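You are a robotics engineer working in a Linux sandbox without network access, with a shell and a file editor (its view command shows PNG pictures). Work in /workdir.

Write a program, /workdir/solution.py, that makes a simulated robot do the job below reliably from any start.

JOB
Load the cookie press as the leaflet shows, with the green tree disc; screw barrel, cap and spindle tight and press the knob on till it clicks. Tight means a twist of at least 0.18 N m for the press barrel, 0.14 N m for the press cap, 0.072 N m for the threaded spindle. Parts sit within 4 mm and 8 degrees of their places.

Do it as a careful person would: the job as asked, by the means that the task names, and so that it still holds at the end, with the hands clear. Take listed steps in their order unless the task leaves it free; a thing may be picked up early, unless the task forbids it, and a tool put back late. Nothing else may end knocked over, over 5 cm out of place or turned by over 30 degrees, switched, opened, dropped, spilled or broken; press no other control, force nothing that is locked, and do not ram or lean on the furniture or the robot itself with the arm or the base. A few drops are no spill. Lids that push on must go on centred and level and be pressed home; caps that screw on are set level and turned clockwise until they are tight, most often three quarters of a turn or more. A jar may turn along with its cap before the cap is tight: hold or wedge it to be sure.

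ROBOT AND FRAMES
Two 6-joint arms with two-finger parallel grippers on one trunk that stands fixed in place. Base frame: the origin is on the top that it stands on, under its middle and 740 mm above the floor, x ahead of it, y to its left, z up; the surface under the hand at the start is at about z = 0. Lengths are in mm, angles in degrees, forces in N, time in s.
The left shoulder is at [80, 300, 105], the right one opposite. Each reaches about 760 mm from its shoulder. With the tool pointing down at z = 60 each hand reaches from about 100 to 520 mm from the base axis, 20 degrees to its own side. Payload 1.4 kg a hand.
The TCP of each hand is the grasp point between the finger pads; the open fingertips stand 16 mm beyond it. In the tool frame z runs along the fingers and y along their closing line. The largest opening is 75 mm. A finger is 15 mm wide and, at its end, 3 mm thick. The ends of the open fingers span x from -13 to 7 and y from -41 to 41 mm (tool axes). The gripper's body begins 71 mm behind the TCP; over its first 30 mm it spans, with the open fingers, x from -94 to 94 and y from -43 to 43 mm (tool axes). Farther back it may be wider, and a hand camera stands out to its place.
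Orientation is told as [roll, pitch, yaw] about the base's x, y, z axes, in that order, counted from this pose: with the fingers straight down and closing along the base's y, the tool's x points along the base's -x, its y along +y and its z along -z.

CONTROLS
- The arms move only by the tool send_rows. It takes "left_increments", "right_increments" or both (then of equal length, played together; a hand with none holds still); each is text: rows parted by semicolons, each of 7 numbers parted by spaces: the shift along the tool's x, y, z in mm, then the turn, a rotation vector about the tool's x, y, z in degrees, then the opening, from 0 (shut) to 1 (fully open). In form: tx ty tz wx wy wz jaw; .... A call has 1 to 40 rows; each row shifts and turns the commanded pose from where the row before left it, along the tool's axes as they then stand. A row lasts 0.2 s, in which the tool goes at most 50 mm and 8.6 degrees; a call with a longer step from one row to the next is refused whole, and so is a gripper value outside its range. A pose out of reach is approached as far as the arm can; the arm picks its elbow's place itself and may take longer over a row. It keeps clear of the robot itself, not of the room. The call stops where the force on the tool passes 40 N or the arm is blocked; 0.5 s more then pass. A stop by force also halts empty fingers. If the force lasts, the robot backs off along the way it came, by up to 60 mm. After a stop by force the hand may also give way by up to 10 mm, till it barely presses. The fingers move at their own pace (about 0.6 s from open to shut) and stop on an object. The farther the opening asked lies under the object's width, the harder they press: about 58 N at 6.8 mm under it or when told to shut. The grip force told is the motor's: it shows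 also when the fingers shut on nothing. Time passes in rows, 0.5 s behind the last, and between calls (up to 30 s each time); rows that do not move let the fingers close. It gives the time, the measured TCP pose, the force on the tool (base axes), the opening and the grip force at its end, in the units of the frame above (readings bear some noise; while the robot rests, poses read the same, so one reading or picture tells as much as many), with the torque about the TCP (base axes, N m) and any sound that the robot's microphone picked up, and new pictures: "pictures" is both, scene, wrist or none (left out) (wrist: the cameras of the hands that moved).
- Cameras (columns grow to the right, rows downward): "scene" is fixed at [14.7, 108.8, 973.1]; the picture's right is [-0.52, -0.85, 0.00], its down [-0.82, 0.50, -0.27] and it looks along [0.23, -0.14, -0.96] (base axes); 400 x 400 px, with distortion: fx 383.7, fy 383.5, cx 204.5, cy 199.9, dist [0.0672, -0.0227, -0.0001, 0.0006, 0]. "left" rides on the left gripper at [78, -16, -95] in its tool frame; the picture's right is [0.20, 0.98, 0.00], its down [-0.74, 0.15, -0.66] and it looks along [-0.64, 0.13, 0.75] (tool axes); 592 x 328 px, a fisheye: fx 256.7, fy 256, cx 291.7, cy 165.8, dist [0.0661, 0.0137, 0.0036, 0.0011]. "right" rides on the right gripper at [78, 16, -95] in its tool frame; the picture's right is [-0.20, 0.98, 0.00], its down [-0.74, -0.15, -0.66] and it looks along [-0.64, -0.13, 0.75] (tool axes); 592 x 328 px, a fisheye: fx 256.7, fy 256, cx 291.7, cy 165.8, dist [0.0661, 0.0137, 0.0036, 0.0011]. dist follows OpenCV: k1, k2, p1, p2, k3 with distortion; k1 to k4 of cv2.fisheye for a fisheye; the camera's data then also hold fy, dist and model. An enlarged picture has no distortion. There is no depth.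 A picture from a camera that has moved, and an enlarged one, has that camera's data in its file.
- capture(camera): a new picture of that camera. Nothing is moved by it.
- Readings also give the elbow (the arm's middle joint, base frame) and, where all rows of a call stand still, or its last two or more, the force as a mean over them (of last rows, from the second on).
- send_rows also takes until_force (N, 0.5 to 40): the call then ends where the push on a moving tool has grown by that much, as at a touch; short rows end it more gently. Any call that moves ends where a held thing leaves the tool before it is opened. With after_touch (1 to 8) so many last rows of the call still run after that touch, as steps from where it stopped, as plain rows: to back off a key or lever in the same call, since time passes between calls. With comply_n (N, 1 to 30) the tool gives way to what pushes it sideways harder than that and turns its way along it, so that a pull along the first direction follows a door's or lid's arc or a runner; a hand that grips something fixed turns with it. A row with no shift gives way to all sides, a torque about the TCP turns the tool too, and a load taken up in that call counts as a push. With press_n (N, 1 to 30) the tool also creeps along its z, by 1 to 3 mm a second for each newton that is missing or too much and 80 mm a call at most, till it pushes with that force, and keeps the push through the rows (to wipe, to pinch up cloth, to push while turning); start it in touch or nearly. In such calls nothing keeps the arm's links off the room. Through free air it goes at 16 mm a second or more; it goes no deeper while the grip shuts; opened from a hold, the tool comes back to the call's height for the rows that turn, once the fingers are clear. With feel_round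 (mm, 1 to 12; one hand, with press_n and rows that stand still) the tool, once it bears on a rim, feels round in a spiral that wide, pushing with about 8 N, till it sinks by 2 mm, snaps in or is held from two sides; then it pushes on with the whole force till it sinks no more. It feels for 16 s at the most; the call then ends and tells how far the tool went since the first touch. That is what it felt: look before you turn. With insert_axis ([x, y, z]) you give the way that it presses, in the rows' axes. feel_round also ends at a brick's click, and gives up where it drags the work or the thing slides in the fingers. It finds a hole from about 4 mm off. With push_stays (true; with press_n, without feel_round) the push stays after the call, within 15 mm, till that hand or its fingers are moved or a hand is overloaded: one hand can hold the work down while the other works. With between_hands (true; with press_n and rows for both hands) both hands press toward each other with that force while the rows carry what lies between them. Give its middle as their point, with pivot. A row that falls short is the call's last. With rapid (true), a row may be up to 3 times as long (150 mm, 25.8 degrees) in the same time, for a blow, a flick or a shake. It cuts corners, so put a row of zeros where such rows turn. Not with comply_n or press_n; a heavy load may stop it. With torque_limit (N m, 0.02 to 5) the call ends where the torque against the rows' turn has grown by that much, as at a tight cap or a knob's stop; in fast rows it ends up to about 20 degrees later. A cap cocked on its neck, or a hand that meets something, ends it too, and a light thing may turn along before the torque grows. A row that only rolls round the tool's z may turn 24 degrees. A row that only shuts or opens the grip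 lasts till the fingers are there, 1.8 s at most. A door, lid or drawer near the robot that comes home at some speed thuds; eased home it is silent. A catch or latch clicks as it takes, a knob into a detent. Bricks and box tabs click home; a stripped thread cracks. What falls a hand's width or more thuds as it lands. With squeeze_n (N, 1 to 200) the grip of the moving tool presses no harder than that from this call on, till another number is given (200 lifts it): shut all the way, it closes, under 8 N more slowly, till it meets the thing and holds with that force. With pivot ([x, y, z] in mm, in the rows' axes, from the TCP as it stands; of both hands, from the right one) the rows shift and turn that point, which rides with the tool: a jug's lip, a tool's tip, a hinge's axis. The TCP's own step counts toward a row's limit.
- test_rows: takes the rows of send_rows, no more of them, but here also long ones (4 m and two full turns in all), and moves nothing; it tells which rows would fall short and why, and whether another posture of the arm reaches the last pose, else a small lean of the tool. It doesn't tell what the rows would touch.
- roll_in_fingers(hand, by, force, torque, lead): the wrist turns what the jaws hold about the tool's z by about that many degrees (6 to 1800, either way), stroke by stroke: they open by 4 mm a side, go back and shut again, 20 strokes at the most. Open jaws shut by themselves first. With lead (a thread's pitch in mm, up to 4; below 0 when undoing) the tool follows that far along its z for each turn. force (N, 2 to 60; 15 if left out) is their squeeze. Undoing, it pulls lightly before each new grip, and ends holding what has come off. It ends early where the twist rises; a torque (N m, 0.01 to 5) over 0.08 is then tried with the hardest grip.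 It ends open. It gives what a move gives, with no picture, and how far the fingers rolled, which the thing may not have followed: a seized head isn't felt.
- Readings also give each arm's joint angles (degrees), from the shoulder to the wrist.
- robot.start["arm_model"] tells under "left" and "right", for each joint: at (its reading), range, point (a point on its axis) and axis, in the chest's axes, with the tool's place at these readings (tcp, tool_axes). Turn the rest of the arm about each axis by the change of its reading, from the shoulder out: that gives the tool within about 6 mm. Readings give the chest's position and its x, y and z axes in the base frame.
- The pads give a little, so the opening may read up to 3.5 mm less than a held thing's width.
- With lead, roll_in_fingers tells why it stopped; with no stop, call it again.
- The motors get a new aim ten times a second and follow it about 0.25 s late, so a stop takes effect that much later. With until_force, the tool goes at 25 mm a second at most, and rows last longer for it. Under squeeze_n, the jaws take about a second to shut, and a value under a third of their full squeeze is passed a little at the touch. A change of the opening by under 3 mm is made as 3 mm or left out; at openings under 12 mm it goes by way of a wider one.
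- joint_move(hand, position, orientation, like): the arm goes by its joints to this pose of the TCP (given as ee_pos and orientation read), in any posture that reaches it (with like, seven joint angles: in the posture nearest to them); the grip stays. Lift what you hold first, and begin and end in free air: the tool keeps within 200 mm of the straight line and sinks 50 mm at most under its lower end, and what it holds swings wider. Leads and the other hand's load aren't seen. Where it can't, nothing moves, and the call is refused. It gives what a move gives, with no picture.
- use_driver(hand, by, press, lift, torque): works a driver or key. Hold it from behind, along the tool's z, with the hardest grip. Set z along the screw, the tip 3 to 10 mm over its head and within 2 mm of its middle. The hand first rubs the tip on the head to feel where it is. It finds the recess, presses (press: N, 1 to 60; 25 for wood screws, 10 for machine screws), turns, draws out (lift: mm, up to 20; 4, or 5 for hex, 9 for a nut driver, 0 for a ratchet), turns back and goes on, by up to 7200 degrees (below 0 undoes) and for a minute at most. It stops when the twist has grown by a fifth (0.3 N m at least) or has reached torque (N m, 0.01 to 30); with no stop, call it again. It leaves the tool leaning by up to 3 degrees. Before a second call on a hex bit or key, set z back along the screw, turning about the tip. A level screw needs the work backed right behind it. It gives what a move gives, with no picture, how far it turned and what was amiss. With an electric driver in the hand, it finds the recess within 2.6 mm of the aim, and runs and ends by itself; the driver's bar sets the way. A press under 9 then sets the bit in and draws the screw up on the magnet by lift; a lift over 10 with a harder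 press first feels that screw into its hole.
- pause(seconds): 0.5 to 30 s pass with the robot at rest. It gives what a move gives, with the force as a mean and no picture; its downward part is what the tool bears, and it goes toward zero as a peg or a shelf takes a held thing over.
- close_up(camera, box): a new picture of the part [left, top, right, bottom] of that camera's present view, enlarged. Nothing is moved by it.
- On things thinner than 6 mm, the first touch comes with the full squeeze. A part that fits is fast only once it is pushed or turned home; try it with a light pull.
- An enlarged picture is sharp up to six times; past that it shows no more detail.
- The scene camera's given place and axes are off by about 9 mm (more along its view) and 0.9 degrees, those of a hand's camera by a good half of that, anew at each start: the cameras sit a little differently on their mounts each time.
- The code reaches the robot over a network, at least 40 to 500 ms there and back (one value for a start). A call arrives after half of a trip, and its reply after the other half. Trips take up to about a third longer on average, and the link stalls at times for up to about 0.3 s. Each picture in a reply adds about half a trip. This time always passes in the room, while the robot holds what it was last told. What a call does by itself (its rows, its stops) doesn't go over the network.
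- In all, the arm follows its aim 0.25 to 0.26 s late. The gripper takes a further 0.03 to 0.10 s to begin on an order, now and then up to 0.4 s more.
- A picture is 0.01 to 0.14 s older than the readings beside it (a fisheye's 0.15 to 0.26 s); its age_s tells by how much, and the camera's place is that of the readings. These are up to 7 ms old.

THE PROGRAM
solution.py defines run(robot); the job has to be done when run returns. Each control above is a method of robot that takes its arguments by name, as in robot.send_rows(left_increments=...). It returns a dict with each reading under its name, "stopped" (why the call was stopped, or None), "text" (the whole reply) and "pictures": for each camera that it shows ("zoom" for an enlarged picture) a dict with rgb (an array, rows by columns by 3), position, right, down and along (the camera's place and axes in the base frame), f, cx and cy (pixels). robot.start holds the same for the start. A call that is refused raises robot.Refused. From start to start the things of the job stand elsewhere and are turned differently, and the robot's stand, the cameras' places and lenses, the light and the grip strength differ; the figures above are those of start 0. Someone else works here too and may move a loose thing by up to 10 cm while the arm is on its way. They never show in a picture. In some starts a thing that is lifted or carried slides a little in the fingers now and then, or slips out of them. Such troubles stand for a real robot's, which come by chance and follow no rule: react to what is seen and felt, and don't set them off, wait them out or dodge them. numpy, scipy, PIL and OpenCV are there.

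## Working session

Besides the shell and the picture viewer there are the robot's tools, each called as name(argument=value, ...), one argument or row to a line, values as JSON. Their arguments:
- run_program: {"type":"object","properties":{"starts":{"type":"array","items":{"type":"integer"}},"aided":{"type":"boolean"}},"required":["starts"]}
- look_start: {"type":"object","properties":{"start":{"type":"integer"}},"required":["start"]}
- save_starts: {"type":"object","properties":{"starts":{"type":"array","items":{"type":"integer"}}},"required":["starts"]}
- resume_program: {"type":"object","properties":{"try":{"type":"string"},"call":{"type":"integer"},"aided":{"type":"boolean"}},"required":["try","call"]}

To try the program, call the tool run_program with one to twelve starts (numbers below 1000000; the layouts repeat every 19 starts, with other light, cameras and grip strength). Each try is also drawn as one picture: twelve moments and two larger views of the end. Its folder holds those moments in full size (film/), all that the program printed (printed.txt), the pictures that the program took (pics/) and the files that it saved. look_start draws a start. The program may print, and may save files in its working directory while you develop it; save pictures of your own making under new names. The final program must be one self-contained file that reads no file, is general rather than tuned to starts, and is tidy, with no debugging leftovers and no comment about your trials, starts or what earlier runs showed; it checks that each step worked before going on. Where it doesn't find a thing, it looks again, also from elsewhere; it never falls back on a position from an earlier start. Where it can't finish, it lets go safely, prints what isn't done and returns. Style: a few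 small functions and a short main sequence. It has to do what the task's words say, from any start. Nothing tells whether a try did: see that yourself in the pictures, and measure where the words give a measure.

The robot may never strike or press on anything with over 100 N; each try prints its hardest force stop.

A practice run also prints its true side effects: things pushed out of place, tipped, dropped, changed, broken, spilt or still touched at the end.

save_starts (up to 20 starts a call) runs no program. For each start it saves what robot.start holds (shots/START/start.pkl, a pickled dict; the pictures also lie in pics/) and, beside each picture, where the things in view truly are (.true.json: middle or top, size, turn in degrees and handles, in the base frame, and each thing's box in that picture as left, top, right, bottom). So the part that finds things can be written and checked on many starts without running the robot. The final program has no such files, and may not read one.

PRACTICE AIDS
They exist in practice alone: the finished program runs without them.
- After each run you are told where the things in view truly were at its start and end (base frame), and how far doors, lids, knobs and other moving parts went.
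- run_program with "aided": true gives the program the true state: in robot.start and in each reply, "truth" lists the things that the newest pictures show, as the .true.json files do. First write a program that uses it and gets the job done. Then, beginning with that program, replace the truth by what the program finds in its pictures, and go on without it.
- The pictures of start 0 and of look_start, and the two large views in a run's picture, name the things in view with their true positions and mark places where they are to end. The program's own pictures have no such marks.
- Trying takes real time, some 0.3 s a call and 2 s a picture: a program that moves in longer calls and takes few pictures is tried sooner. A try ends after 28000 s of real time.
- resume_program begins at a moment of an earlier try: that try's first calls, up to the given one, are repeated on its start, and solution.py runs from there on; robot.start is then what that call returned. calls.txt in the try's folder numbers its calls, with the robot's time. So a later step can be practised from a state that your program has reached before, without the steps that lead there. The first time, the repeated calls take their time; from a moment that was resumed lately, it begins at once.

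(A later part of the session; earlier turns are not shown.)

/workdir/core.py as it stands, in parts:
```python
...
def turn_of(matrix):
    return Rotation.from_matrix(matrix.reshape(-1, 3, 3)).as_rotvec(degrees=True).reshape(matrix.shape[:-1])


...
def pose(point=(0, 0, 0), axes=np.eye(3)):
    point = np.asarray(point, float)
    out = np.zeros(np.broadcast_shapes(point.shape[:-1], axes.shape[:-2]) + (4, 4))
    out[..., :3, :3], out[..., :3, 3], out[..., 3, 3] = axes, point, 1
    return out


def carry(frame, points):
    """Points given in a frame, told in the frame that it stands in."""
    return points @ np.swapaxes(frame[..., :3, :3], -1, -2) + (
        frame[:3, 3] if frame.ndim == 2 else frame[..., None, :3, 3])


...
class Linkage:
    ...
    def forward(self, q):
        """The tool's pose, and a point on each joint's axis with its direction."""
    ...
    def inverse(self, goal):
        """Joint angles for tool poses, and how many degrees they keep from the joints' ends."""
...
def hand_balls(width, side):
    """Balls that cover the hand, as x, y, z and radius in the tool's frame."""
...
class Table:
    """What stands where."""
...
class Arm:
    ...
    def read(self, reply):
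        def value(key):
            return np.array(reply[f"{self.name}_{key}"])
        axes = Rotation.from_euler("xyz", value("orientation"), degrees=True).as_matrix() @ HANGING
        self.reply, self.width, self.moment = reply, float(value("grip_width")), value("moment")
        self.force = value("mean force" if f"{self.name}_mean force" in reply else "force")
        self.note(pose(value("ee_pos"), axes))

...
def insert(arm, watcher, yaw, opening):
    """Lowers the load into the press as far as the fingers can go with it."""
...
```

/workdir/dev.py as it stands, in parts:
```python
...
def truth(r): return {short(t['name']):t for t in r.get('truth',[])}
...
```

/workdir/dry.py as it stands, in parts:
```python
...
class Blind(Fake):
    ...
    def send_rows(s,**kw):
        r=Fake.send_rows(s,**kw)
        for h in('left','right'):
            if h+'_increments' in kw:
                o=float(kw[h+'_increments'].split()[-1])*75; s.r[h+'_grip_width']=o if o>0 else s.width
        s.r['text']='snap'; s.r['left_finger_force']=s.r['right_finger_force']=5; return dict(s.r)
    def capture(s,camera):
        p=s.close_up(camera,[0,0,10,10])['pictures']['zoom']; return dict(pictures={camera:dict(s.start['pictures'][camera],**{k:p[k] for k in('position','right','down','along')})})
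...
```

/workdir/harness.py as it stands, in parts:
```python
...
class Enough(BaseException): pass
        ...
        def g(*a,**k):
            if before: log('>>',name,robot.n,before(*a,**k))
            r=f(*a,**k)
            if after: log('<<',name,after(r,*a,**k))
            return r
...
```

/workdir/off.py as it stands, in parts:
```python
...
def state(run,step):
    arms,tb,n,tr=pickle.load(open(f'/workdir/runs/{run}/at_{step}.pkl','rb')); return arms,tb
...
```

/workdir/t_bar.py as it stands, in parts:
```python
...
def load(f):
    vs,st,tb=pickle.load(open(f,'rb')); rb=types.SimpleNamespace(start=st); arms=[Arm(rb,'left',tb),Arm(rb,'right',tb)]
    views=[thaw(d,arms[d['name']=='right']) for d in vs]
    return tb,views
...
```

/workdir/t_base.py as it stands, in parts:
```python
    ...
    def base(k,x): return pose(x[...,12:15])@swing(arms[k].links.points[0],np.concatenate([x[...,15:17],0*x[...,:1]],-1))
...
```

```bash
cd /workdir; cat $(ls -td runs/*/ | head -1)log.txt | cut -c1-900
```

```text
 #1 600.0 l n7 {'squeeze_n': 200} [292.3, 223.4, 90.3] [-1.9, -21.2, 5.3] F [-0.98, -0.95, 0.03] [0.08, 0.02, 0.0] w 32.8 5.0 stopped in row 1 (left hand): the held thing left the tool; the commanded pose is now the measured one ['stopped in row 1 (left hand): the held thing left the tool; the commanded pose is now the measured one']
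 #2 601.4 l n3  [292.3, 223.4, 90.3] [-1.9, -21.2, 5.3] F [-0.08, -0.55, 0.32] [0.01, 0.03, 0.01] w 32.5 3.7  
 #3 603.2 l n4  [292.2, 223.2, 90.3] [-1.9, -21.2, 5.3] F [-0.37, -0.26, 0.49] [-0.02, -0.01, 0.01] w 54.6 0.1  
 #4 605.6 l n7 {'squeeze_n': 5} [292.3, 223.3, 90.3] [-2.0, -21.2, 5.3] F [-0.3, -0.08, 0.43] [-0.02, 0.02, 0.02] w 32.5 3.5 stopped in row 4 (left hand): the held thing left the tool; the commanded pose is now the measured one ['stopped in row 4 (left hand): the held thing left the tool; the commanded pose is now the measured one']
 #5 607.0 l n3  [292.3, 223.3, 90.3] [-2.0, -21.2, 5.3] F [-0.25, -0.44, 0.46] [0.0, 0.01, -0.01] w 32.8 4.4  
 #6 608.8 l n4  [292.3, 223.1, 90.3] [-2.0, -21.2, 5.3] F [-0.17, -0.31, 0.19] [0.02, 0.0, -0.02] w 54.6 0.0  
 #7 611.5 l n7 {'squeeze_n': 6} [292.2, 222.7, 90.3] [-2.0, -21.2, 5.2] F [-0.14, -0.06, 0.25] [-0.01, -0.01, -0.01] w 32.8 3.9 stopped in row 5 (left hand): the held thing left the tool; the commanded pose is now the measured one ['stopped in row 5 (left hand): the held thing left the tool; the commanded pose is now the measured one']
 #8 612.8 l n3  [292.2, 222.7, 90.3] [-2.0, -21.2, 5.2] F [-0.17, -0.08, 0.34] [0.02, -0.03, 0.01] w 32.8 4.0  
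 #9 614.6 l n4  [292.1, 222.7, 90.3] [-2.0, -21.2, 5.2] F [-0.14, 0.11, 0.03] [0.0, 0.03, -0.01] w 54.6 0.0  
 #10 617.2 l n7 {'squeeze_n': 5} [292.4, 222.3, 90.7] [-2.0, -21.2, 5.1] F [-0.03, 0.14, 0.39] [-0.01, -0.02, -0.03] w 31.7 5.8 stopped in row 4 (left hand): the held thing left the tool; the commanded pose is now the measured one ['stopped in row 4 (left hand): the held thing left the tool; the commanded pose is now the measured one']
 #11 618.5 l n3  [292.4, 222.3, 90.7] [-2.0, -21.2, 5.1] F [-0.36, 0.43, 0.37] [0.01, -0.01, 0.01] w 31.7 5.4  
 #12 620.3 l n4  [292.4, 222.3, 90.7] [-2.0, -21.2, 5.1] F [-0.13, 0.24, 0.03] [-0.01, 0.02, -0.01] w 54.6 0.1  
 #13 623.0 l n7 {'squeeze_n': 6} [292.4, 222.3, 90.7] [-2.0, -21.2, 5.1] F [-0.11, 0.15, 0.35] [0.03, 0.03, -0.02] w 30.9 5.8 stopped in row 4 (left hand): the held thing left the tool; the commanded pose is now the measured one ['stopped in row 4 (left hand): the held thing left the tool; the commanded pose is now the measured one']
 #14 624.4 l n3  [292.4, 222.3, 90.7] [-2.0, -21.2, 5.1] F [-0.15, 0.09, 0.08] [0.0, -0.01, -0.01] w 30.9 6.8  
 #15 626.1 l n4  [292.4, 222.3, 90.7] [-2.0, -21.2, 5.1] F [-0.21, 0.33, 0.24] [0.0, 0.03, 0.01] w 54.9 0.0  
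 #16 627.3 l n7 {'squeeze_n': 200} [292.5, 222.3, 90.7] [-2.0, -21.2, 5.1] F [-0.04, 0.1, 0.5] [-0.08, 0.0, -0.01] w 30.4 6.9 stopped in row 1 (left hand): the held thing left the tool; the commanded pose is now the measured one ['stopped in row 1 (left hand): the held thing left the tool; the commanded pose is now the measured one']
 #17 629.1 l n3  [292.5, 222.3, 90.7] [-2.0, -21.2, 5.1] F [0.04, 0.24, 0.09] [-0.03, -0.01, -0.03] w 32.0 4.0  
 #18 630.9 l n4  [292.5, 222.3, 90.7] [-1.9, -21.2, 5.1] F [-0.06, 0.38, 0.33] [-0.01, 0.02, 0.03] w 55.1 0.2  
 #19 633.5 l n7 {'squeeze_n': 6} [292.6, 222.3, 90.7] [-2.0, -21.2, 5.1] F [-0.04, 0.12, 0.06] [-0.05, 0.01, -0.02] w 30.9 5.8 stopped in row 5 (left hand): the held thing left the tool; the commanded pose is now the measured one ['stopped in row 5 (left hand): the held thing left the tool; the commanded pose is now the measured one']
 #20 635.4 l n3  [292.6, 222.2, 90.7] [-2.0, -21.3, 5.1] F [0.32, 0.21, 0.05] [0.04, 0.0, 0.01] w 33.3 3.4  
 #21 637.1 l n4  [292.6, 222.2, 90.7] [-2.0, -21.2, 5.1] F [-0.13, 0.29, 0.35] [0.0, -0.05, 0.01] w 55.1 0.0  
 #22 639.7 l n7 {'squeeze_n': 4} [292.6, 222.2, 90.7] [-2.0, -21.2, 5.1] F [-0.11, 0.22, -0.03] [0.03, 0.03, 0.02] w 32.8 3.0 stopped in row 3 (left hand): the held thing left the tool; the commanded pose is now the measured one ['stopped in row 3 (left hand): the held thing left the tool; the commanded pose is now the measured one']
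 #23 641.1 l n3  [292.6, 222.2, 90.7] [-2.0, -21.2, 5.1] F [-0.29, 0.03, -0.08] [0.02, -0.02, -0.01] w 32.8 2.9  
 #24 642.8 l n4  [292.6, 222.2, 90.7] [-2.0, -21.2, 5.1] F [-0.22, 0.3, 0.31] [-0.02, 0.0, 0.0] w 54.9 0.0  
```

```bash
cd /workdir; cat > solution.py <<'EOF'
import sys; sys.path.insert(0,'/workdir')
from harness import *
def run(robot):
    raw=robot; robot=Spy(robot)
    def jaw(w,n=7,z=0,**k): robot.send_rows(left_increments=';'.join(['%.2f 0 %.2f 0 0 0 %.3f'%(z*0.362,z*0.932,w/75)]*n),**k)
    for w,sq in [(34.3,4)]*7+[(34.3,2)]*7:
        jaw(w,squeeze_n=sq); jaw(w,3); jaw(55,4)
    jaw(34.3,squeeze_n=4); jaw(34.3,3); jaw(34.3,6,-8); jaw(34.3,6,-4); jaw(34.3,6,4); jaw(34.3,6); log(robot.truth['dough'])
    st=pickle.load(open(glob.glob('/workdir/runs/045_start66/survey*.pkl')[0],'rb'))[1]
    a=Arm(types.SimpleNamespace(start=st),'right',Table()); a.read(robot.start)
    def P(p,o): return pose(p,Rotation.from_euler('xyz',o,degrees=True).as_matrix()@HANGING)
    def rows(T0,Ts,jw):
        out=[]
        for T in Ts:
            s=np.linalg.inv(T0)@T; out.append(' '.join('%.3f'%v for v in (*s[:3,3],*turn_of(s[:3,:3]),jw))); T0=T
        return ';'.join(out)
    for jw in (1,0.4):
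        T=P([160,-284,76],[24.6,29.4,-42.9])
        r=raw.test_rows(right_increments=rows(a.reading,[pose([80,0,60])@T]+[pose([x,0,0])@T for x in range(30,-31,-6)],jw))
        log(jw,r['text'],list(r))
EOF
```

```text
(no output)
```

resume_program(
  try="045_start66",
  call=207,
  aided=true,
)

```text
start 66: the program ran to its end; ended at 702 s after 50 calls; force stops 0; side effects: press dough broken; picture: runs/047_start66/film.png
truly, at the start (base frame, mm): press nose ring middle [195.0, 18.0, 11.0], turned -109.0 degrees; tree disc middle [179.0, 210.0, 23.0], turned -88.0 degrees; chilled dough log middle [296.0, 227.0, 47.0], turned 63.0 degrees; piston middle [290.0, -140.0, 19.0], turned -76.0 degrees; press barrel middle [267.0, 150.0, 32.0], turned 123.0 degrees; press cap middle [327.0, -52.0, 18.0], turned -114.0 degrees; threaded spindle middle [290.0, -200.0, 62.0], turned -90.0 degrees; press knob middle [157.0, -159.0, 18.0], turned 84.0 degrees; disc board middle [234.0, 212.0, 11.0], turned -88.0 degrees; star disc middle [177.0, 272.0, 23.0], turned -88.0 degrees; cross disc middle [181.0, 148.0, 23.0], turned -88.0 degrees; parts board middle [240.0, -150.0, 18.0], turned -90.0 degrees; leaflet middle [489.0, 26.0, 133.0], turned -86.0 degrees
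truly, at the end (base frame, mm): press nose ring middle [180.0, 5.0, 11.0], turned 98.0 degrees; tree disc middle [180.0, 5.0, 11.0], turned 148.0 degrees; chilled dough log middle [298.0, 230.0, 47.0], turned 53.0 degrees; piston middle [290.0, -140.0, 19.0], turned -76.0 degrees; press barrel middle [180.0, 5.0, 65.0], turned 69.0 degrees; press cap middle [327.0, -52.0, 18.0], turned -114.0 degrees; threaded spindle middle [290.0, -200.0, 62.0], turned -90.0 degrees; press knob middle [157.0, -159.0, 18.0], turned 84.0 degrees; disc board middle [234.0, 212.0, 11.0], turned -88.0 degrees; star disc middle [177.0, 272.0, 23.0], turned -88.0 degrees; cross disc middle [180.0, 148.0, 23.0], turned -88.0 degrees; leaflet middle [489.0, 26.0, 133.0], turned -86.0 degrees; parts board middle [240.0, -150.0, 18.0], turned -90.0 degrees
```

```bash
cd /workdir; sed -E 's/\[[^]]*\] \[[^]]*\] F \[[^]]*\] \[[^]]*\]//; s/; the commanded.*//' $(ls -td runs/*/ | head -1)log.txt | grep -v "w 5[45]" | cut -c1-1200
```

```text
 #1 601.3 l n7 {'squeeze_n': 4}  w 33.8 0.9 stopped in row 2 (left hand): the held thing left the tool
 #2 602.7 l n3   w 33.8 0.3  
 #4 607.8 l n7 {'squeeze_n': 4}  w 33.0 1.0  
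 #5 609.2 l n3   w 33.0 0.7  
 #7 614.3 l n7 {'squeeze_n': 4}  w 33.0 0.8  
 #8 615.7 l n3   w 33.0 0.8  
 #10 620.8 l n7 {'squeeze_n': 4}  w 33.3 0.8  
 #11 622.1 l n3   w 33.3 0.6  
 #13 627.3 l n7 {'squeeze_n': 4}  w 33.3 0.7  
 #14 628.6 l n3   w 33.3 0.7  
 #16 633.8 l n7 {'squeeze_n': 4}  w 33.3 0.6  
 #17 635.1 l n3   w 33.3 0.4  
 #19 640.3 l n7 {'squeeze_n': 4}  w 34.6 0.9  
 #20 641.6 l n3   w 34.6 1.0  
 #22 646.8 l n7 {'squeeze_n': 2}  w 32.8 0.8  
 #23 648.1 l n3   w 32.8 0.9  
 #25 653.0 l n7 {'squeeze_n': 2}  w 33.8 0.7  
 #26 654.4 l n3   w 33.8 0.9  
 #28 659.5 l n7 {'squeeze_n': 2}  w 33.0 0.7  
 #29 660.9 l n3   w 33.0 0.8  
 #31 666.4 l n7 {'squeeze_n': 2}  w 33.0 0.8  
 #32 667.8 l n3   w 33.0 1.1  
 #34 672.9 l n7 {'squeeze_n': 2}  w 33.0 1.0  
 #35 674.2 l n3   w 33.0 0.5  
 #37 679.4 l n7 {'squeeze_n': 2}  w 33.3 0.8  
 #38 680.7 l n3   w 33.3 0.7  
 #40 685.9 l n7 {'squeeze_n': 2}  w 33.3 1.2  
 #41 687.2 l n3   w 33.3 1.0  
 #43 692.4 l n7 {'squeeze_n': 4}  w 33.5 0.4  
 #44 693.7 l n3   w 33.5 0.6  
 #45 695.7 l n6   w 33.3 0.1  
 #46 697.7 l n6   w 33.3 0.2  
 #47 699.6 l n6   w 33.3 0.1  
 #48 701.6 l n6   w 33.3 0.1  
{'name': 'chilled dough log', 'centre': [298.0, 230.0, 47.0], 'size': [39.0, 38.0, 79.0], 'yaw': 53.0, 'tilt': 0, 'foot_top_z': [8.0, 87.0]}
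1 right hand would fall short: row 1, 2, 8, 9, 10, 11, 12 (row 1: joint 4 at its end (1 is at the shoulder); short by 176.0 mm and 54.0 degrees; no clear posture reaches the last pose from here) ['stopped', 'text', 'right hand would fall short', 'truth', 'pictures']
0.4 right hand would fall short: row 1, 2, 8, 9, 10, 11, 12 (row 1: joint 4 at its end (1 is at the shoulder); short by 176.0 mm and 54.0 degrees; no clear posture reaches the last pose from here) ['stopped', 'text', 'right hand would fall short', 'truth', 'pictures']
```

```bash
cd /workdir; cat > solution.py <<'EOF'
import sys; sys.path.insert(0,'/workdir')
from harness import *
def run(robot):
    raw=robot; robot=Spy(robot)
    def jaw(w,n=7,z=0,**k): robot.send_rows(left_increments=';'.join(['%.2f 0 %.2f 0 0 0 %.4f'%(z*0.362,z*0.932,w/75)]*n),**k)
    for k in range(8):
        for w in (43,39.8,36.6,33.4): jaw(w,2)
        jaw(33.4,6,-4); robot.capture(camera='left'); log(robot.truth['dough']['centre']); jaw(33.4,6,4); jaw(55,4)
EOF
```

```text
(no output)
```

resume_program(
  try="045_start66",
  call=207,
  aided=true,
)

```text
start 66: the program ran to its end; ended at 691 s after 64 calls; force stops 0; side effects: press dough broken; picture: runs/048_start66/film.png
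truly, at the start (base frame, mm): press nose ring middle [195.0, 18.0, 11.0], turned -109.0 degrees; tree disc middle [179.0, 210.0, 23.0], turned -88.0 degrees; chilled dough log middle [296.0, 227.0, 47.0], turned 63.0 degrees; piston middle [290.0, -140.0, 19.0], turned -76.0 degrees; press barrel middle [267.0, 150.0, 32.0], turned 123.0 degrees; press cap middle [327.0, -52.0, 18.0], turned -114.0 degrees; threaded spindle middle [290.0, -200.0, 62.0], turned -90.0 degrees; press knob middle [157.0, -159.0, 18.0], turned 84.0 degrees; disc board middle [234.0, 212.0, 11.0], turned -88.0 degrees; star disc middle [177.0, 272.0, 23.0], turned -88.0 degrees; cross disc middle [181.0, 148.0, 23.0], turned -88.0 degrees; parts board middle [240.0, -150.0, 18.0], turned -90.0 degrees; leaflet middle [489.0, 26.0, 133.0], turned -86.0 degrees
truly, at the end (base frame, mm): press nose ring middle [180.0, 5.0, 11.0], turned 98.0 degrees; tree disc middle [180.0, 5.0, 11.0], turned 148.0 degrees; chilled dough log middle [280.0, 234.0, 47.0], turned 60.0 degrees; piston middle [290.0, -140.0, 19.0], turned -76.0 degrees; press barrel middle [180.0, 5.0, 65.0], turned 69.0 degrees; press cap middle [327.0, -52.0, 18.0], turned -114.0 degrees; threaded spindle middle [290.0, -200.0, 62.0], turned -90.0 degrees; press knob middle [157.0, -159.0, 18.0], turned 84.0 degrees; disc board middle [234.0, 212.0, 11.0], turned -88.0 degrees; star disc middle [177.0, 272.0, 23.0], turned -88.0 degrees; cross disc middle [180.0, 148.0, 23.0], turned -88.0 degrees; leaflet middle [489.0, 26.0, 133.0], turned -86.0 degrees; parts board middle [240.0, -150.0, 18.0], turned -90.0 degrees
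```

```bash
cd /workdir; sed -E 's/\[[^]]*\] \[[^]]*\] F \[[^]]*\] \[[^]]*\]//; s/; the commanded.*//' $(ls -td runs/*/ | head -1)log.txt | grep -v "w 5[45]" | cut -c1-200
```

```text
 #1 600.3 l n2   w 42.9 0.1  
 #2 601.5 l n2   w 40.0 0.2  
 #3 602.6 l n2   w 35.4 1.9  
 #4 604.0 l n2   w 33.0 3.9  
** MOVED dough 5 [296.0, 228.0, 47.0] [296.0, 228.0, 69.0] 0
 #5 606.0 l n6   w 33.0 3.6  
[296.0, 228.0, 69.0]
** MOVED dough 7 [296.0, 228.0, 69.0] [293.0, 229.0, 49.0] 1
 #7 608.3 l n6   w 33.0 3.7  
 #9 611.9 l n2   w 42.9 0.1  
 #10 613.0 l n2   w 39.8 0.1  
 #11 614.6 l n2   w 35.6 0.8 stopped in row 2 (left hand): the held thing left the tool
 #12 616.0 l n2   w 32.2 4.6  
** MOVED dough 13 [293.0, 228.0, 47.0] [294.0, 228.0, 69.0] 0
 #13 617.9 l n6   w 32.2 4.7  
[293.0, 229.0, 69.0]
** MOVED dough 15 [293.0, 229.0, 69.0] [291.0, 229.0, 48.0] 1
 #15 620.3 l n6   w 32.2 4.9  
 #17 623.4 l n2   w 43.4 0.1  
 #18 624.6 l n2   w 40.3 0.0  
 #19 625.8 l n2   w 36.4 0.8 stopped in row 2 (left hand): the held thing left the tool
 #20 627.1 l n2   w 32.2 4.8  
 #21 629.1 l n6   w 32.2 5.0  
[291.0, 229.0, 69.0]
** MOVED dough 23 [291.0, 229.0, 69.0] [288.0, 230.0, 48.0] 1
 #23 631.5 l n6   w 32.2 4.6  
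 #25 634.6 l n2   w 43.2 0.0  
 #26 635.7 l n2   w 40.3 0.1  
 #27 637.1 l n2   w 36.4 0.8 stopped in row 2 (left hand): the held thing left the tool
 #28 638.1 l n2   w 32.0 4.6 stopped in row 2 (left hand): the held thing left the tool
** MOVED dough 29 [288.0, 230.0, 47.0] [289.0, 230.0, 69.0] 0
 #29 640.1 l n6   w 32.2 4.4  
[288.0, 230.0, 69.0]
** MOVED dough 31 [288.0, 230.0, 69.0] [286.0, 231.0, 48.0] 1
 #31 642.4 l n6   w 32.2 4.5  
 #33 645.6 l n2   w 43.2 0.0  
 #34 646.7 l n2   w 40.3 0.1  
 #35 648.4 l n2   w 36.4 1.6 stopped in row 2 (left hand): the held thing left the tool
 #36 649.5 l n2   w 32.0 4.9  
** MOVED dough 37 [286.0, 230.0, 47.0] [287.0, 231.0, 69.0] 0
 #37 651.5 l n6   w 32.2 4.6  
[286.0, 231.0, 69.0]
** MOVED dough 39 [286.0, 231.0, 69.0] [283.0, 232.0, 48.0] 1
 #39 653.8 l n6   w 32.2 5.2  
 #41 657.0 l n2   w 43.2 0.0  
 #42 658.1 l n2   w 40.3 0.0  
 #43 659.9 l n2   w 36.4 1.1 stopped in row 2 (left hand): the held thing left the tool
 #44 661.2 l n2   w 32.2 4.9  
** MOVED dough 45 [284.0, 232.0, 47.0] [285.0, 231.0, 69.0] 0
 #45 663.2 l n6   w 32.2 4.7  
[284.0, 231.0, 69.0]
** MOVED dough 47 [284.0, 231.0, 69.0] [281.0, 233.0, 48.0] 1
 #47 665.5 l n6   w 32.2 4.8  
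 #49 668.6 l n2   w 43.2 0.1  
 #50 669.8 l n2   w 40.3 0.0  
 #51 671.5 l n2   w 36.4 0.7 stopped in row 2 (left hand): the held thing left the tool
 #52 672.9 l n2   w 32.0 4.9  
** MOVED dough 53 [281.0, 232.0, 47.0] [282.0, 232.0, 68.0] 0
 #53 674.8 l n6   w 32.0 5.1  
[282.0, 233.0, 68.0]
** MOVED dough 55 [282.0, 233.0, 68.0] [279.0, 234.0, 48.0] 1
 #55 677.2 l n6   w 32.0 4.9  
 #57 680.3 l n2   w 43.2 0.1  
 #58 681.5 l n2   w 40.0 0.0  
 #59 682.7 l n2   w 36.4 1.2 stopped in row 2 (left hand): the held thing left the tool
 #60 684.5 l n2   w 33.3 0.3  
 #61 686.5 l n6   w 33.3 0.0  
[280.0, 233.0, 47.0]
 #63 688.9 l n6   w 33.5 1.7  
```

```bash
cd /workdir; cat > solution.py <<'EOF'
import sys; sys.path.insert(0,'/workdir')
from harness import *
def run(robot):
    def jaw(w,n=7,z=0,**k): return robot.send_rows(left_increments=';'.join(['%.2f 0 %.2f 0 0 0 %.4f'%(z*0.362,z*0.932,w/75)]*n),**k)
    jaw(55,3); r=jaw(55,5)
    for k in range(120):
        sq=(1,2)[k%2]; w=(55,55,47,47)[k%4]; t=jaw(w,2)['clock']
        r=jaw(0,7,squeeze_n=sq); s=jaw(0,4)
        log(k,sq,w,round(r['clock']-t,1),r['left_grip_width'],r['left_finger_force'],s['left_grip_width'],s['left_finger_force'],'w0 %.1f'%(s['left_grip_width']+(s['left_finger_force']+r['left_finger_force'])/2.1),r['stopped'] or '',s['stopped'] or '')
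EOF
```

```text
(no output)
```

resume_program(
  try="045_start66",
  call=207,
)

```text
start 66: the program ran to its end; ended at 1411 s after 362 calls; force stops 0; side effects: press dough broken; press dough is still touched; picture: runs/049_start66/film.png
truly, at the start (base frame, mm): press nose ring middle [195.0, 18.0, 11.0], turned -109.0 degrees; tree disc middle [179.0, 210.0, 23.0], turned -88.0 degrees; chilled dough log middle [296.0, 227.0, 47.0], turned 63.0 degrees; piston middle [290.0, -140.0, 19.0], turned -76.0 degrees; press barrel middle [267.0, 150.0, 32.0], turned 123.0 degrees; press cap middle [327.0, -52.0, 18.0], turned -114.0 degrees; threaded spindle middle [290.0, -200.0, 62.0], turned -90.0 degrees; press knob middle [157.0, -159.0, 18.0], turned 84.0 degrees; disc board middle [234.0, 212.0, 11.0], turned -88.0 degrees; star disc middle [177.0, 272.0, 23.0], turned -88.0 degrees; cross disc middle [181.0, 148.0, 23.0], turned -88.0 degrees; parts board middle [240.0, -150.0, 18.0], turned -90.0 degrees; leaflet middle [489.0, 26.0, 133.0], turned -86.0 degrees
truly, at the end (base frame, mm): press nose ring middle [180.0, 5.0, 11.0], turned 98.0 degrees; tree disc middle [180.0, 5.0, 11.0], turned 148.0 degrees; chilled dough log middle [297.0, 227.0, 47.0], turned 57.0 degrees; piston middle [290.0, -140.0, 19.0], turned -76.0 degrees; press barrel middle [180.0, 5.0, 65.0], turned 69.0 degrees; press cap middle [327.0, -52.0, 18.0], turned -114.0 degrees; threaded spindle middle [290.0, -200.0, 62.0], turned -90.0 degrees; press knob middle [157.0, -159.0, 18.0], turned 84.0 degrees; disc board middle [234.0, 212.0, 11.0], turned -88.0 degrees; star disc middle [177.0, 272.0, 23.0], turned -88.0 degrees; cross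 disc middle [180.0, 148.0, 23.0], turned -88.0 degrees; leaflet middle [489.0, 26.0, 133.0], turned -86.0 degrees; parts board middle [240.0, -150.0, 18.0], turned -90.0 degrees
```

```bash
cd /workdir; cut -c1-60 $(ls -td runs/*/ | head -1)log.txt | paste - - | column -t -s$'\t'
```

```text
bash: column: command not found
```

```bash
cd /workdir; cut -c1-60 runs/049_start66/log.txt | paste - - 
```

```text
0 1 55 3.4 36.1 1.0 36.1 1.4 w0 37.2  	1 2 55 3.4 31.7 5.4 31.7 5.4 w0 36.8  
2 1 47 2.8 36.9 0.6 36.9 0.9 w0 37.6  	3 2 47 2.8 33.5 2.9 33.5 3.4 w0 36.5  
4 1 55 3.1 35.9 1.5 35.9 1.6 w0 37.4  	5 2 55 3.8 27.8 14.7 25.5 7.2 w0 35.9  
6 1 47 3.1 27.3 3.2 27.3 3.9 w0 30.7  	7 2 47 3.1 28.9 1.7 28.9 2.0 w0 30.7  
8 1 55 3.8 29.9 1.0 29.9 0.6 w0 30.7  	9 2 55 3.7 29.4 1.0 29.4 1.4 w0 30.5  
10 1 47 3.2 27.8 2.8 27.8 2.7 w0 30.4  	11 2 47 3.2 27.6 3.1 27.6 3.0 w0 30.5  
12 1 55 3.7 26.5 4.5 26.5 4.4 w0 30.7  	13 2 55 4.3 23.9 6.1 24.4 6.9 w0 30.6  
14 1 47 3.4 25.2 4.7 25.2 5.0 w0 29.8  	15 2 47 3.2 26.0 3.3 26.0 3.7 w0 29.3  
16 1 55 3.8 26.5 2.5 26.5 3.0 w0 29.1  	17 2 55 4.0 27.8 1.9 27.8 1.7 w0 29.5  
18 1 47 3.3 28.1 1.7 28.1 1.7 w0 29.7  	19 2 47 3.8 24.4 6.2 24.4 6.4 w0 30.4  
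20 1 55 4.3 23.4 7.8 24.2 6.0 w0 30.8  	21 2 55 4.0 27.3 1.2 27.3 1.5 w0 28.6  
22 1 47 3.9 27.6 1.0 27.6 1.3 w0 28.7  	23 2 47 3.9 23.9 6.8 23.9 6.6 w0 30.3  
24 1 55 4.0 27.0 1.4 27.3 1.8 w0 28.8  	25 2 55 3.8 25.0 3.9 25.0 3.9 w0 28.7  
26 1 47 3.3 28.1 0.8 28.1 1.0 w0 29.0  	27 2 47 3.3 23.9 6.5 23.9 6.0 w0 29.9  
28 1 55 3.9 27.3 1.4 27.3 1.6 w0 28.7  	29 2 55 3.9 25.0 4.0 25.0 3.5 w0 28.6  
30 1 47 3.4 24.7 3.9 24.7 3.9 w0 28.4  	31 2 47 3.4 24.7 3.7 24.7 4.6 w0 28.7  
32 1 55 4.0 26.8 1.4 26.8 1.3 w0 28.1  	33 2 55 4.6 22.9 7.4 21.3 7.1 w0 28.2  
34 1 47 3.6 26.0 0.7 26.0 0.9 w0 26.8  	35 2 47 3.5 25.2 1.4 25.2 1.7 w0 26.7  
36 1 55 3.9 23.9 3.5 23.9 3.3 w0 27.1  	37 2 55 3.9 23.7 3.3 23.7 4.1 w0 27.2  
38 1 47 3.6 25.0 2.3 25.0 2.2 w0 27.1  	39 2 47 3.6 25.2 1.3 25.2 1.8 w0 26.7  
40 1 55 4.1 25.5 1.8 25.5 1.7 w0 27.2  	41 2 55 3.9 23.4 4.1 23.4 4.4 w0 27.4  
42 1 47 3.6 25.5 1.0 25.5 1.1 w0 26.5  	43 2 47 4.1 21.8 4.7 22.4 6.3 w0 27.6  
44 1 55 3.9 23.9 3.2 23.9 2.6 w0 26.7  	45 2 55 4.0 23.7 3.8 23.7 3.6 w0 27.2  
46 1 47 3.6 25.0 2.0 25.0 2.0 w0 26.9  	47 2 47 3.5 25.2 1.6 25.2 1.5 w0 26.7  
48 1 55 4.2 23.9 3.6 23.9 3.1 w0 27.1  	49 2 55 4.0 23.7 3.3 23.7 3.4 w0 26.9  
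50 1 47 3.6 25.0 2.3 25.0 2.2 w0 27.1  	51 2 47 3.6 25.2 1.8 25.2 1.5 w0 26.8  
52 1 55 4.0 23.9 3.3 23.9 3.1 w0 26.9  	53 2 55 4.0 23.7 3.5 23.7 3.6 w0 27.1  
54 1 47 3.4 26.0 1.7 26.0 1.1 w0 27.3  	55 2 47 3.6 25.2 1.0 25.2 1.6 w0 26.4  
56 1 55 4.4 21.6 6.3 22.4 6.0 w0 28.3  	57 2 55 4.2 24.7 2.0 24.7 1.5 w0 26.4  
58 1 47 3.6 25.0 2.1 25.0 1.5 w0 26.7  	59 2 47 4.2 22.1 6.9 22.1 6.9 w0 28.7  
60 1 55 4.2 25.2 1.4 25.5 1.1 w0 26.7  	61 2 55 4.5 21.8 8.0 22.1 6.9 w0 29.2  
62 1 47 3.5 25.5 1.5 25.5 0.8 w0 26.6  	63 2 47 3.5 23.4 3.9 23.4 3.7 w0 27.0  
64 1 55 4.2 24.7 2.1 24.7 2.1 w0 26.7  	65 2 55 4.2 25.0 1.4 25.0 2.0 w0 26.6  
66 1 47 3.6 26.0 1.1 26.0 0.6 w0 26.8  	67 2 47 3.6 25.5 1.9 25.5 1.0 w0 26.9  
68 1 55 4.1 24.7 2.2 24.7 1.1 w0 26.3  	69 2 55 3.9 23.4 3.6 23.4 3.7 w0 26.9  
70 1 47 3.6 25.7 0.7 25.7 1.1 w0 26.6  	71 2 47 3.6 25.0 1.5 25.0 1.5 w0 26.4  
72 1 55 4.0 23.7 3.6 23.7 3.3 w0 27.0  	73 2 55 4.0 23.4 3.8 23.4 4.0 w0 27.1  
74 1 47 3.5 25.5 1.1 25.5 1.2 w0 26.6  	75 2 47 3.5 24.7 1.8 24.7 2.2 w0 26.6  
76 1 55 4.5 21.6 8.1 21.8 6.5 w0 28.8  	77 2 55 4.2 24.2 1.9 24.2 2.1 w0 26.1  
78 1 47 3.6 25.5 0.8 25.5 1.0 w0 26.4  	79 2 47 3.5 22.1 5.4 22.1 5.5 w0 27.3  
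80 1 55 4.1 24.4 1.5 24.4 1.5 w0 25.8  	81 2 55 4.1 24.7 1.4 24.7 1.3 w0 26.0  
82 1 47 3.6 25.0 2.0 25.0 1.2 w0 26.5  	83 2 47 4.4 21.6 6.1 21.6 6.4 w0 27.6  
84 1 55 3.9 23.9 1.7 23.9 2.0 w0 25.7  	85 2 55 4.2 24.2 1.6 24.2 1.7 w0 25.8  
86 1 47 3.6 25.5 0.6 25.5 0.3 w0 25.9  	87 2 47 3.8 23.9 2.1 23.9 2.6 w0 26.1  
88 1 55 4.2 24.2 1.9 24.2 1.7 w0 25.9  	89 2 55 4.2 21.6 6.7 21.6 6.7 w0 28.0  
90 1 47 3.5 25.0 0.9 25.0 1.3 w0 26.0  	91 2 47 3.5 22.6 4.3 22.6 4.0 w0 26.6  
92 1 55 4.2 24.2 1.9 24.2 1.9 w0 26.0  	93 2 55 4.2 24.4 1.0 24.4 1.9 w0 25.8  
94 1 47 3.6 25.5 0.7 25.5 0.3 w0 26.0  	95 2 47 3.4 21.8 5.7 21.8 5.9 w0 27.3  
96 1 55 4.2 24.2 1.9 24.2 2.0 w0 26.1  	97 2 55 4.1 24.4 1.2 24.4 1.6 w0 25.7  
98 1 47 3.5 23.1 3.5 23.1 2.8 w0 26.1  	99 2 47 4.0 21.3 6.0 21.6 6.9 w0 27.7  
100 1 55 3.9 23.1 3.1 23.1 3.5 w0 26.2  	101 2 55 4.1 24.4 1.6 24.4 1.3 w0 25.8  
102 1 47 3.6 25.5 0.7 25.5 0.4 w0 26.0  	103 2 47 3.8 24.7 1.4 24.7 2.0 w0 26.3  
104 1 55 4.2 24.2 1.6 24.2 1.7 w0 25.8  	105 2 55 4.1 24.4 2.2 24.4 2.0 w0 26.4  
106 1 47 3.5 25.5 0.3 25.5 1.4 w0 26.3  	107 2 47 3.5 24.7 1.5 24.7 1.3 w0 26.0  
108 1 55 4.1 24.2 1.6 24.2 2.5 w0 26.2  	109 2 55 4.3 24.4 1.1 24.4 1.7 w0 25.7  
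110 1 47 3.6 25.5 0.8 25.5 0.4 w0 26.1  	111 2 47 3.6 24.7 1.4 24.7 1.6 w0 26.1  
112 1 55 4.2 24.2 1.8 24.2 1.9 w0 26.0  	113 2 55 4.2 24.4 1.8 24.4 1.5 w0 26.0  
114 1 47 3.6 25.5 0.5 25.5 0.6 w0 26.0  	115 2 47 3.6 23.9 2.1 23.9 2.0 w0 25.9  
116 1 55 4.1 24.2 1.7 24.2 1.6 w0 25.8  	117 2 55 4.1 24.7 1.5 24.7 1.3 w0 26.0  
118 1 47 3.6 24.7 0.8 24.7 1.5 w0 25.8  	119 2 47 4.1 20.0 5.2 20.8 6.5 w0 26.4  
```

```bash
cd /workdir; grep -H -A1 -E "'squeeze_n': [1-7](\.[0-9])?}" runs/0[1-3]*/log.txt runs/04[0-3]*/log.txt | sed 's/runs\///; s/log.txt//' | grep -v '^--' | awk '{ s=""; for(i=1;i<=NF;i++) {if($i ~ /squeeze_n/) s=$(i+1); if($i=="w") printf "%s %s %s %s%s", (s?$1:""),s,$(i+1),$(i+2),(s?" ->":"\n")}}' | sort -k2,2 -k3,3n | paste - - | head -70
```

```text
018_start2/: 4.5} 32.6 4.1 ->  32.6 4.1	027_start10/: 4} 0.0 7.0 ->027_start10/: 4} 44.2 6.8 ->027_start10/: 4} 0.0 0.0 ->027_start10/: 4} 0.0 10.4 ->027_start10/: 4} 0.0 8.1 ->027_start10/: 4} 0.0 7.5 ->027_start3/: 4} 33.0 4.1 ->  32.8 3.2
029_start44/: 4} 30.2 6.7 ->  30.2 7.5	027_start6/: 4} 30.7 6.4 ->  30.7 6.5
033_start63/: 4} 31.5 5.3 ->  31.5 5.8	025_start10/: 4} 31.6 5.3 ->  31.6 4.7
029_start45/: 4} 31.6 6.2 ->  31.6 5.9	028_start21/: 4} 31.7 5.7 ->  31.7 5.6
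028_start31/: 4} 31.7 6.4 ->  31.7 6.1	027_start7/: 4} 31.8 5.9 ->  31.8 6.0
024_start2/: 4} 32.5 4.2 ->  32.5 5.0	033_start56/: 4} 32.6 3.7 ->  32.6 3.0
025_start7/: 4} 32.7 4.5 ->  32.7 3.7	033_start53/: 4} 32.7 4.0 ->  32.7 3.8
029_start38/: 4} 32.8 3.9 ->  32.8 3.9	029_start40/: 4} 32.8 4.2 ->  32.8 4.0
029_start41/: 4} 32.8 3.6 ->029_start42/: 4} 33.8 3.2 ->  33.8 3.2	024_start11/: 4} 32.9 3.7 ->  32.9 4.5
025_start1/: 4} 32.9 4.0 ->  32.9 3.8	025_start18/: 4} 32.9 4.0 ->  32.9 4.4
028_start23/: 4} 32.9 3.7 ->  32.9 3.5	028_start28/: 4} 32.9 3.8 ->  32.9 3.8
028_start32/: 4} 32.9 4.1 ->  32.9 3.8	029_start34/: 4} 32.9 4.2 ->  32.9 3.7
029_start35/: 4} 32.9 4.0 ->  32.9 3.9	029_start39/: 4} 32.9 4.0 ->  32.9 4.1
029_start43/: 4} 32.9 3.9 ->  32.9 3.8	033_start51/: 4} 32.9 4.0 ->  32.9 3.9
033_start60/: 4} 32.9 4.1 ->033_start62/: 4} 33.0 4.4 ->  33.0 4.6	025_start5/: 4} 33.0 4.4 ->  33.0 4.2
027_start0/: 4} 33.0 3.6 ->  33.0 3.8	028_start30/: 4} 33.0 3.9 ->  33.0 3.7
029_start37/: 4} 33.0 3.7 ->  33.0 3.3	033_start57/: 4} 33.0 4.1 ->  31.1 5.8
028_start33/: 4} 33.1 3.7 ->  33.1 3.8	033_start48/: 4} 33.1 3.7 ->  33.1 3.8
033_start58/: 4} 33.1 4.2 ->  33.1 4.0	033_start50/: 4} 33.5 3.0 ->  33.5 3.1
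024_start9/: 4} 33.7 3.0 ->  33.7 2.8	033_start47/: 4} 33.8 3.0 ->  33.8 3.0
033_start55/: 4} 33.9 3.0 ->  33.9 2.6	027_start1/: 4} 34.0 3.4 ->  34.0 2.8
029_start36/: 4} 34.0 2.4 ->  32.8 3.5	027_start1/: 4} 54.8 6.5 ->027_start1/: 4} 0.0 14.4 ->027_start1/: 4} 0.0 42.8 ->027_start1/: 4} 0.0 10.7 ->027_start10/: 4} 33.0 3.3 ->  32.9 4.2
035_start66/: 6} 32.2 0.6 ->035_start66/: 6} 33.0 0.6 ->035_start66/: 6} 32.0 0.3 ->035_start68/: 6} 31.0 6.9 ->035_start68/: 6} 30.4 7.3 ->035_start68/: 6} 31.2 6.7 ->035_start68/: 6} 32.1 0.4 ->	grep: runs/04[0-3]*/log.txt: No such file or directory
```

```bash
cd /workdir; cat > solution.py <<'EOF'
import sys; sys.path.insert(0,'/workdir')
from harness import *
def run(robot):
    def jaw(w,n=7,z=0,**k): return robot.send_rows(left_increments=';'.join(['%.2f 0 %.2f 0 0 0 %.4f'%(z*0.362,z*0.932,w/75)]*n),**k)
    jaw(55,3)
    for k in range(24):
        w=(54.6,47.6,53.6,46.6,55.6,48.6)[k%6]; t=jaw(w,2)['clock']
        r=jaw(0,2,squeeze_n=1); r=jaw(0,3); s=jaw(0,5,squeeze_n=2)
        log(k,w,round(r['clock']-t,1),r['left_grip_width'],r['left_finger_force'],'|',s['left_grip_width'],s['left_finger_force'],'w0 %.1f'%(s['left_grip_width']+s['left_finger_force']/1.05),r['stopped'] or '',s['stopped'] or '')
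    jaw(55,3)
EOF
cat > t_body.py <<'EOF'
from harness import *
arms,tb=state('045_start75','piston')
def P(p,o): return pose(p,Rotation.from_euler('xyz',o,degrees=True).as_matrix()@HANGING)
for side,p,o in [(1,[160,-284,76],[24.6,29.4,-42.9]),(1,[154,-284,76],[24.6,29.4,-42.9]),(1,[160.6,-287.3,79.7],[24.6,29.4,-42.9]),(1,[165.5,-282.4,78.9],[26.7,30.1,-43]),(1,[170.2,-284.4,82.2],[27.8,29.6,-43.5]),(1,[171.2,-288.8,80.6],[26.1,29.7,-47.5]),(1,[162.7,-287.8,81.6],[22.6,31.7,-46.4]),(1,[185.8,-280.9,61.1],[-0.3,-27.5,-79.5]),(0,[195,73.1,135.8],[6.8,74.2,174]),(0,[208.6,60.7,100.4],[30.4,67.9,-161.7])]:
    a=arms[side]; T=P(p,o); b=hand_balls(75,a.side); m=carry(T,b[:,:3]); base=tb.fixtures[2+side]; g=base.gap(m)-b[:,3]; k=g.argmin(); q=a.links.inverse(T)[0]
    _,J,_=a.links.forward(q); ua=J[1]+np.linspace(0,1,20)[:,None]*(J[2]-J[1]); D=cdist(m,ua)-b[:,3:]; i,j=np.unravel_index(D.argmin(),D.shape)
    print(p,'gap',round(g[k],1),b[k].round(),m[k].round(),'upper arm',round(D.min()),b[i].round(),j,'q',q.round())
print(arms[1].links.points,arms[1].links.limits)
EOF
OMP_NUM_THREADS=1 python t_body.py; grep "robot's body" runs/029_start37/log.txt runs/035_start71/log.txt | sed 's/.*approached as far as the arm can//' 
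```

```text
[160, -284, 76] gap 3.1 [  2. -42. -12.   5.] [ 127. -312.   71.] upper arm 39 [  86.   16. -106.   20.] 7 q [-39.  -7. 138.  77.  64.   3.]
[154, -284, 76] gap -2.8 [  3. -41.  -4.   4.] [ 120. -306.   66.] upper arm 34 [  86.   16. -106.   20.] 7 q [-41.  -8. 139.  78.  64.   2.]
[160.6, -287.3, 79.7] gap 4.2 [  3. -41.  -4.   4.] [ 127. -309.   70.] upper arm 39 [  86.   16. -106.   20.] 7 q [-40.  -7. 137.  78.  64.   3.]
[165.5, -282.4, 78.9] gap 7.7 [  2. -42. -12.   5.] [ 132. -310.   73.] upper arm 41 [  86.   16. -106.   20.] 7 q [-40.  -6. 138.  77.  62.   3.]
[170.2, -284.4, 82.2] gap 12.1 [  1. -44. -22.   6.] [ 136. -319.   82.] upper arm 43 [  86.   16. -106.   20.] 7 q [-40.  -6. 137.  78.  61.   3.]
[171.2, -288.8, 80.6] gap 12.0 [  1. -44. -22.   6.] [ 135. -321.   82.] upper arm 47 [  86.   16. -106.   20.] 7 q [-42.  -7. 137.  77.  61.   5.]
[162.7, -287.8, 81.6] gap 4.7 [  3. -41.  -4.   4.] [ 128. -308.   73.] upper arm 46 [  86.   16. -106.   20.] 8 q [-40.  -6. 137.  79.  64.   6.]
[185.8, -280.9, 61.1] gap 4.1 [-30. -50. -66.  13.] [ 136. -286.  134.] upper arm 47 [ -7. -50. -57.  13.] 0 q [ 25. -29. 140.  76. 116. 107.]
[195, 73.1, 135.8] gap 102.1 [-79. -36. -87.  17.] [100. 129.  82.] upper arm 141 [ -44.    0. -145.   36.] 0 q [ 100.   -9.  151.   27.  164. -100.]
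[208.6, 60.7, 100.4] gap 120.3 [ -44.    0. -145.   36.] [ 60.  89. 107.] upper arm 155 [ -44.    0. -145.   36.] 0 q [  95.   -2.  154.    5.  159. -103.]
[[  59.9 -299.9   64. ]
 [  79.9 -299.8  104.9]
 [ 191.1 -299.2  344.4]
 [ 441.9 -298.   371.2]
 [ 481.9 -297.9  297.5]
 [ 442.6 -297.8  261.9]] [[-148.  173.]
 [ -88.  118.]
 [   2.  175.]
 [ -88.   88.]
 [   2.  178.]
 [-118.  118.]]
: row 14 (row 14: the arm would meet the robot's body; short by 9.0 mm and 5.0 degrees)"]
: row 1 (row 1: the arm would meet the robot's body; short by 9.0 mm and 4.0 degrees)"]
: row 1 (row 1: the arm would meet the robot's body; short by 9.0 mm and 5.0 degrees)"]
: row 2 (row 2: the arm would meet the robot's body; short by 9.0 mm and 1.0 degrees)"]
: row 4 (row 4: the arm would meet the robot's body; short by 18.0 mm and 3.0 degrees)"]
: row 1 (row 1: the arm would meet the robot's body; short by 9.0 mm and 0.0 degrees)"]
: row 1 (row 1: the arm would meet the robot's body; short by 8.0 mm and 0.0 degrees)"]
```

resume_program(
  try="045_start66",
  call=207,
)

```text
start 66: the program ran to its end; ended at 769 s after 98 calls; force stops 0; side effects: press dough broken; picture: runs/050_start66/film.png
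truly, at the start (base frame, mm): press nose ring middle [195.0, 18.0, 11.0], turned -109.0 degrees; tree disc middle [179.0, 210.0, 23.0], turned -88.0 degrees; chilled dough log middle [296.0, 227.0, 47.0], turned 63.0 degrees; piston middle [290.0, -140.0, 19.0], turned -76.0 degrees; press barrel middle [267.0, 150.0, 32.0], turned 123.0 degrees; press cap middle [327.0, -52.0, 18.0], turned -114.0 degrees; threaded spindle middle [290.0, -200.0, 62.0], turned -90.0 degrees; press knob middle [157.0, -159.0, 18.0], turned 84.0 degrees; disc board middle [234.0, 212.0, 11.0], turned -88.0 degrees; star disc middle [177.0, 272.0, 23.0], turned -88.0 degrees; cross disc middle [181.0, 148.0, 23.0], turned -88.0 degrees; parts board middle [240.0, -150.0, 18.0], turned -90.0 degrees; leaflet middle [489.0, 26.0, 133.0], turned -86.0 degrees
truly, at the end (base frame, mm): press nose ring middle [180.0, 5.0, 11.0], turned 98.0 degrees; tree disc middle [180.0, 5.0, 11.0], turned 148.0 degrees; chilled dough log middle [296.0, 227.0, 47.0], turned 62.0 degrees; piston middle [290.0, -140.0, 19.0], turned -76.0 degrees; press barrel middle [180.0, 5.0, 65.0], turned 69.0 degrees; press cap middle [327.0, -52.0, 18.0], turned -114.0 degrees; threaded spindle middle [290.0, -200.0, 62.0], turned -90.0 degrees; press knob middle [157.0, -159.0, 18.0], turned 84.0 degrees; disc board middle [234.0, 212.0, 11.0], turned -88.0 degrees; star disc middle [177.0, 272.0, 23.0], turned -88.0 degrees; cross disc middle [180.0, 148.0, 23.0], turned -88.0 degrees; leaflet middle [489.0, 26.0, 133.0], turned -86.0 degrees; parts board middle [240.0, -150.0, 18.0], turned -90.0 degrees
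```

```bash
cd /workdir; cut -c1-80 $(ls -td runs/*/ | head -1)log.txt | paste - - 
```

```text
0 54.6 3.7 36.1 1.0 | 29.4 6.6 w0 35.7  	1 47.6 3.3 34.6 1.0 | 31.2 4.0 w0 35.0  
2 53.6 4.3 30.4 4.3 | 30.4 4.0 w0 34.2  	3 46.6 3.3 33.5 1.5 | 29.4 6.2 w0 35.3  
4 55.6 4.0 33.5 1.1 | 29.4 5.9 w0 35.0  	5 48.6 3.3 32.0 2.8 | 32.0 2.7 w0 34.6  
6 54.6 4.3 32.0 2.1 | 32.0 2.8 w0 34.7  	7 47.6 3.8 30.4 4.6 | 30.4 4.2 w0 34.4  
8 53.6 3.8 34.6 0.8 | 27.3 9.0 w0 35.9  	9 46.6 3.8 29.1 4.5 | 29.1 4.9 w0 33.8  
10 55.6 3.9 33.3 0.7 | 28.9 5.0 w0 33.7  	11 48.6 4.0 29.4 3.9 | 29.4 4.0 w0 33.2  
12 54.6 3.7 29.1 4.8 | 29.1 4.6 w0 33.5  	13 47.6 3.6 33.0 0.8 | 29.1 4.5 w0 33.4  
14 53.6 3.9 32.2 1.0 | 32.2 2.0 w0 34.1  	15 46.6 3.3 33.3 1.0 | 28.9 4.8 w0 33.5  
16 55.6 4.5 30.4 3.6 | 30.4 2.4 w0 32.7  	17 48.6 3.4 29.1 4.6 | 29.1 4.8 w0 33.7  
18 54.6 4.5 29.6 4.1 | 29.6 4.0 w0 33.4  	19 47.6 3.5 32.8 1.6 | 28.6 6.4 w0 34.7  
20 53.6 3.8 30.9 2.5 | 30.9 2.4 w0 33.2  	21 46.6 3.8 29.4 4.3 | 29.4 4.3 w0 33.5  
22 55.6 4.5 29.1 4.4 | 29.1 4.7 w0 33.6  	23 48.6 3.5 33.3 0.5 | 28.9 5.2 w0 33.9  
```

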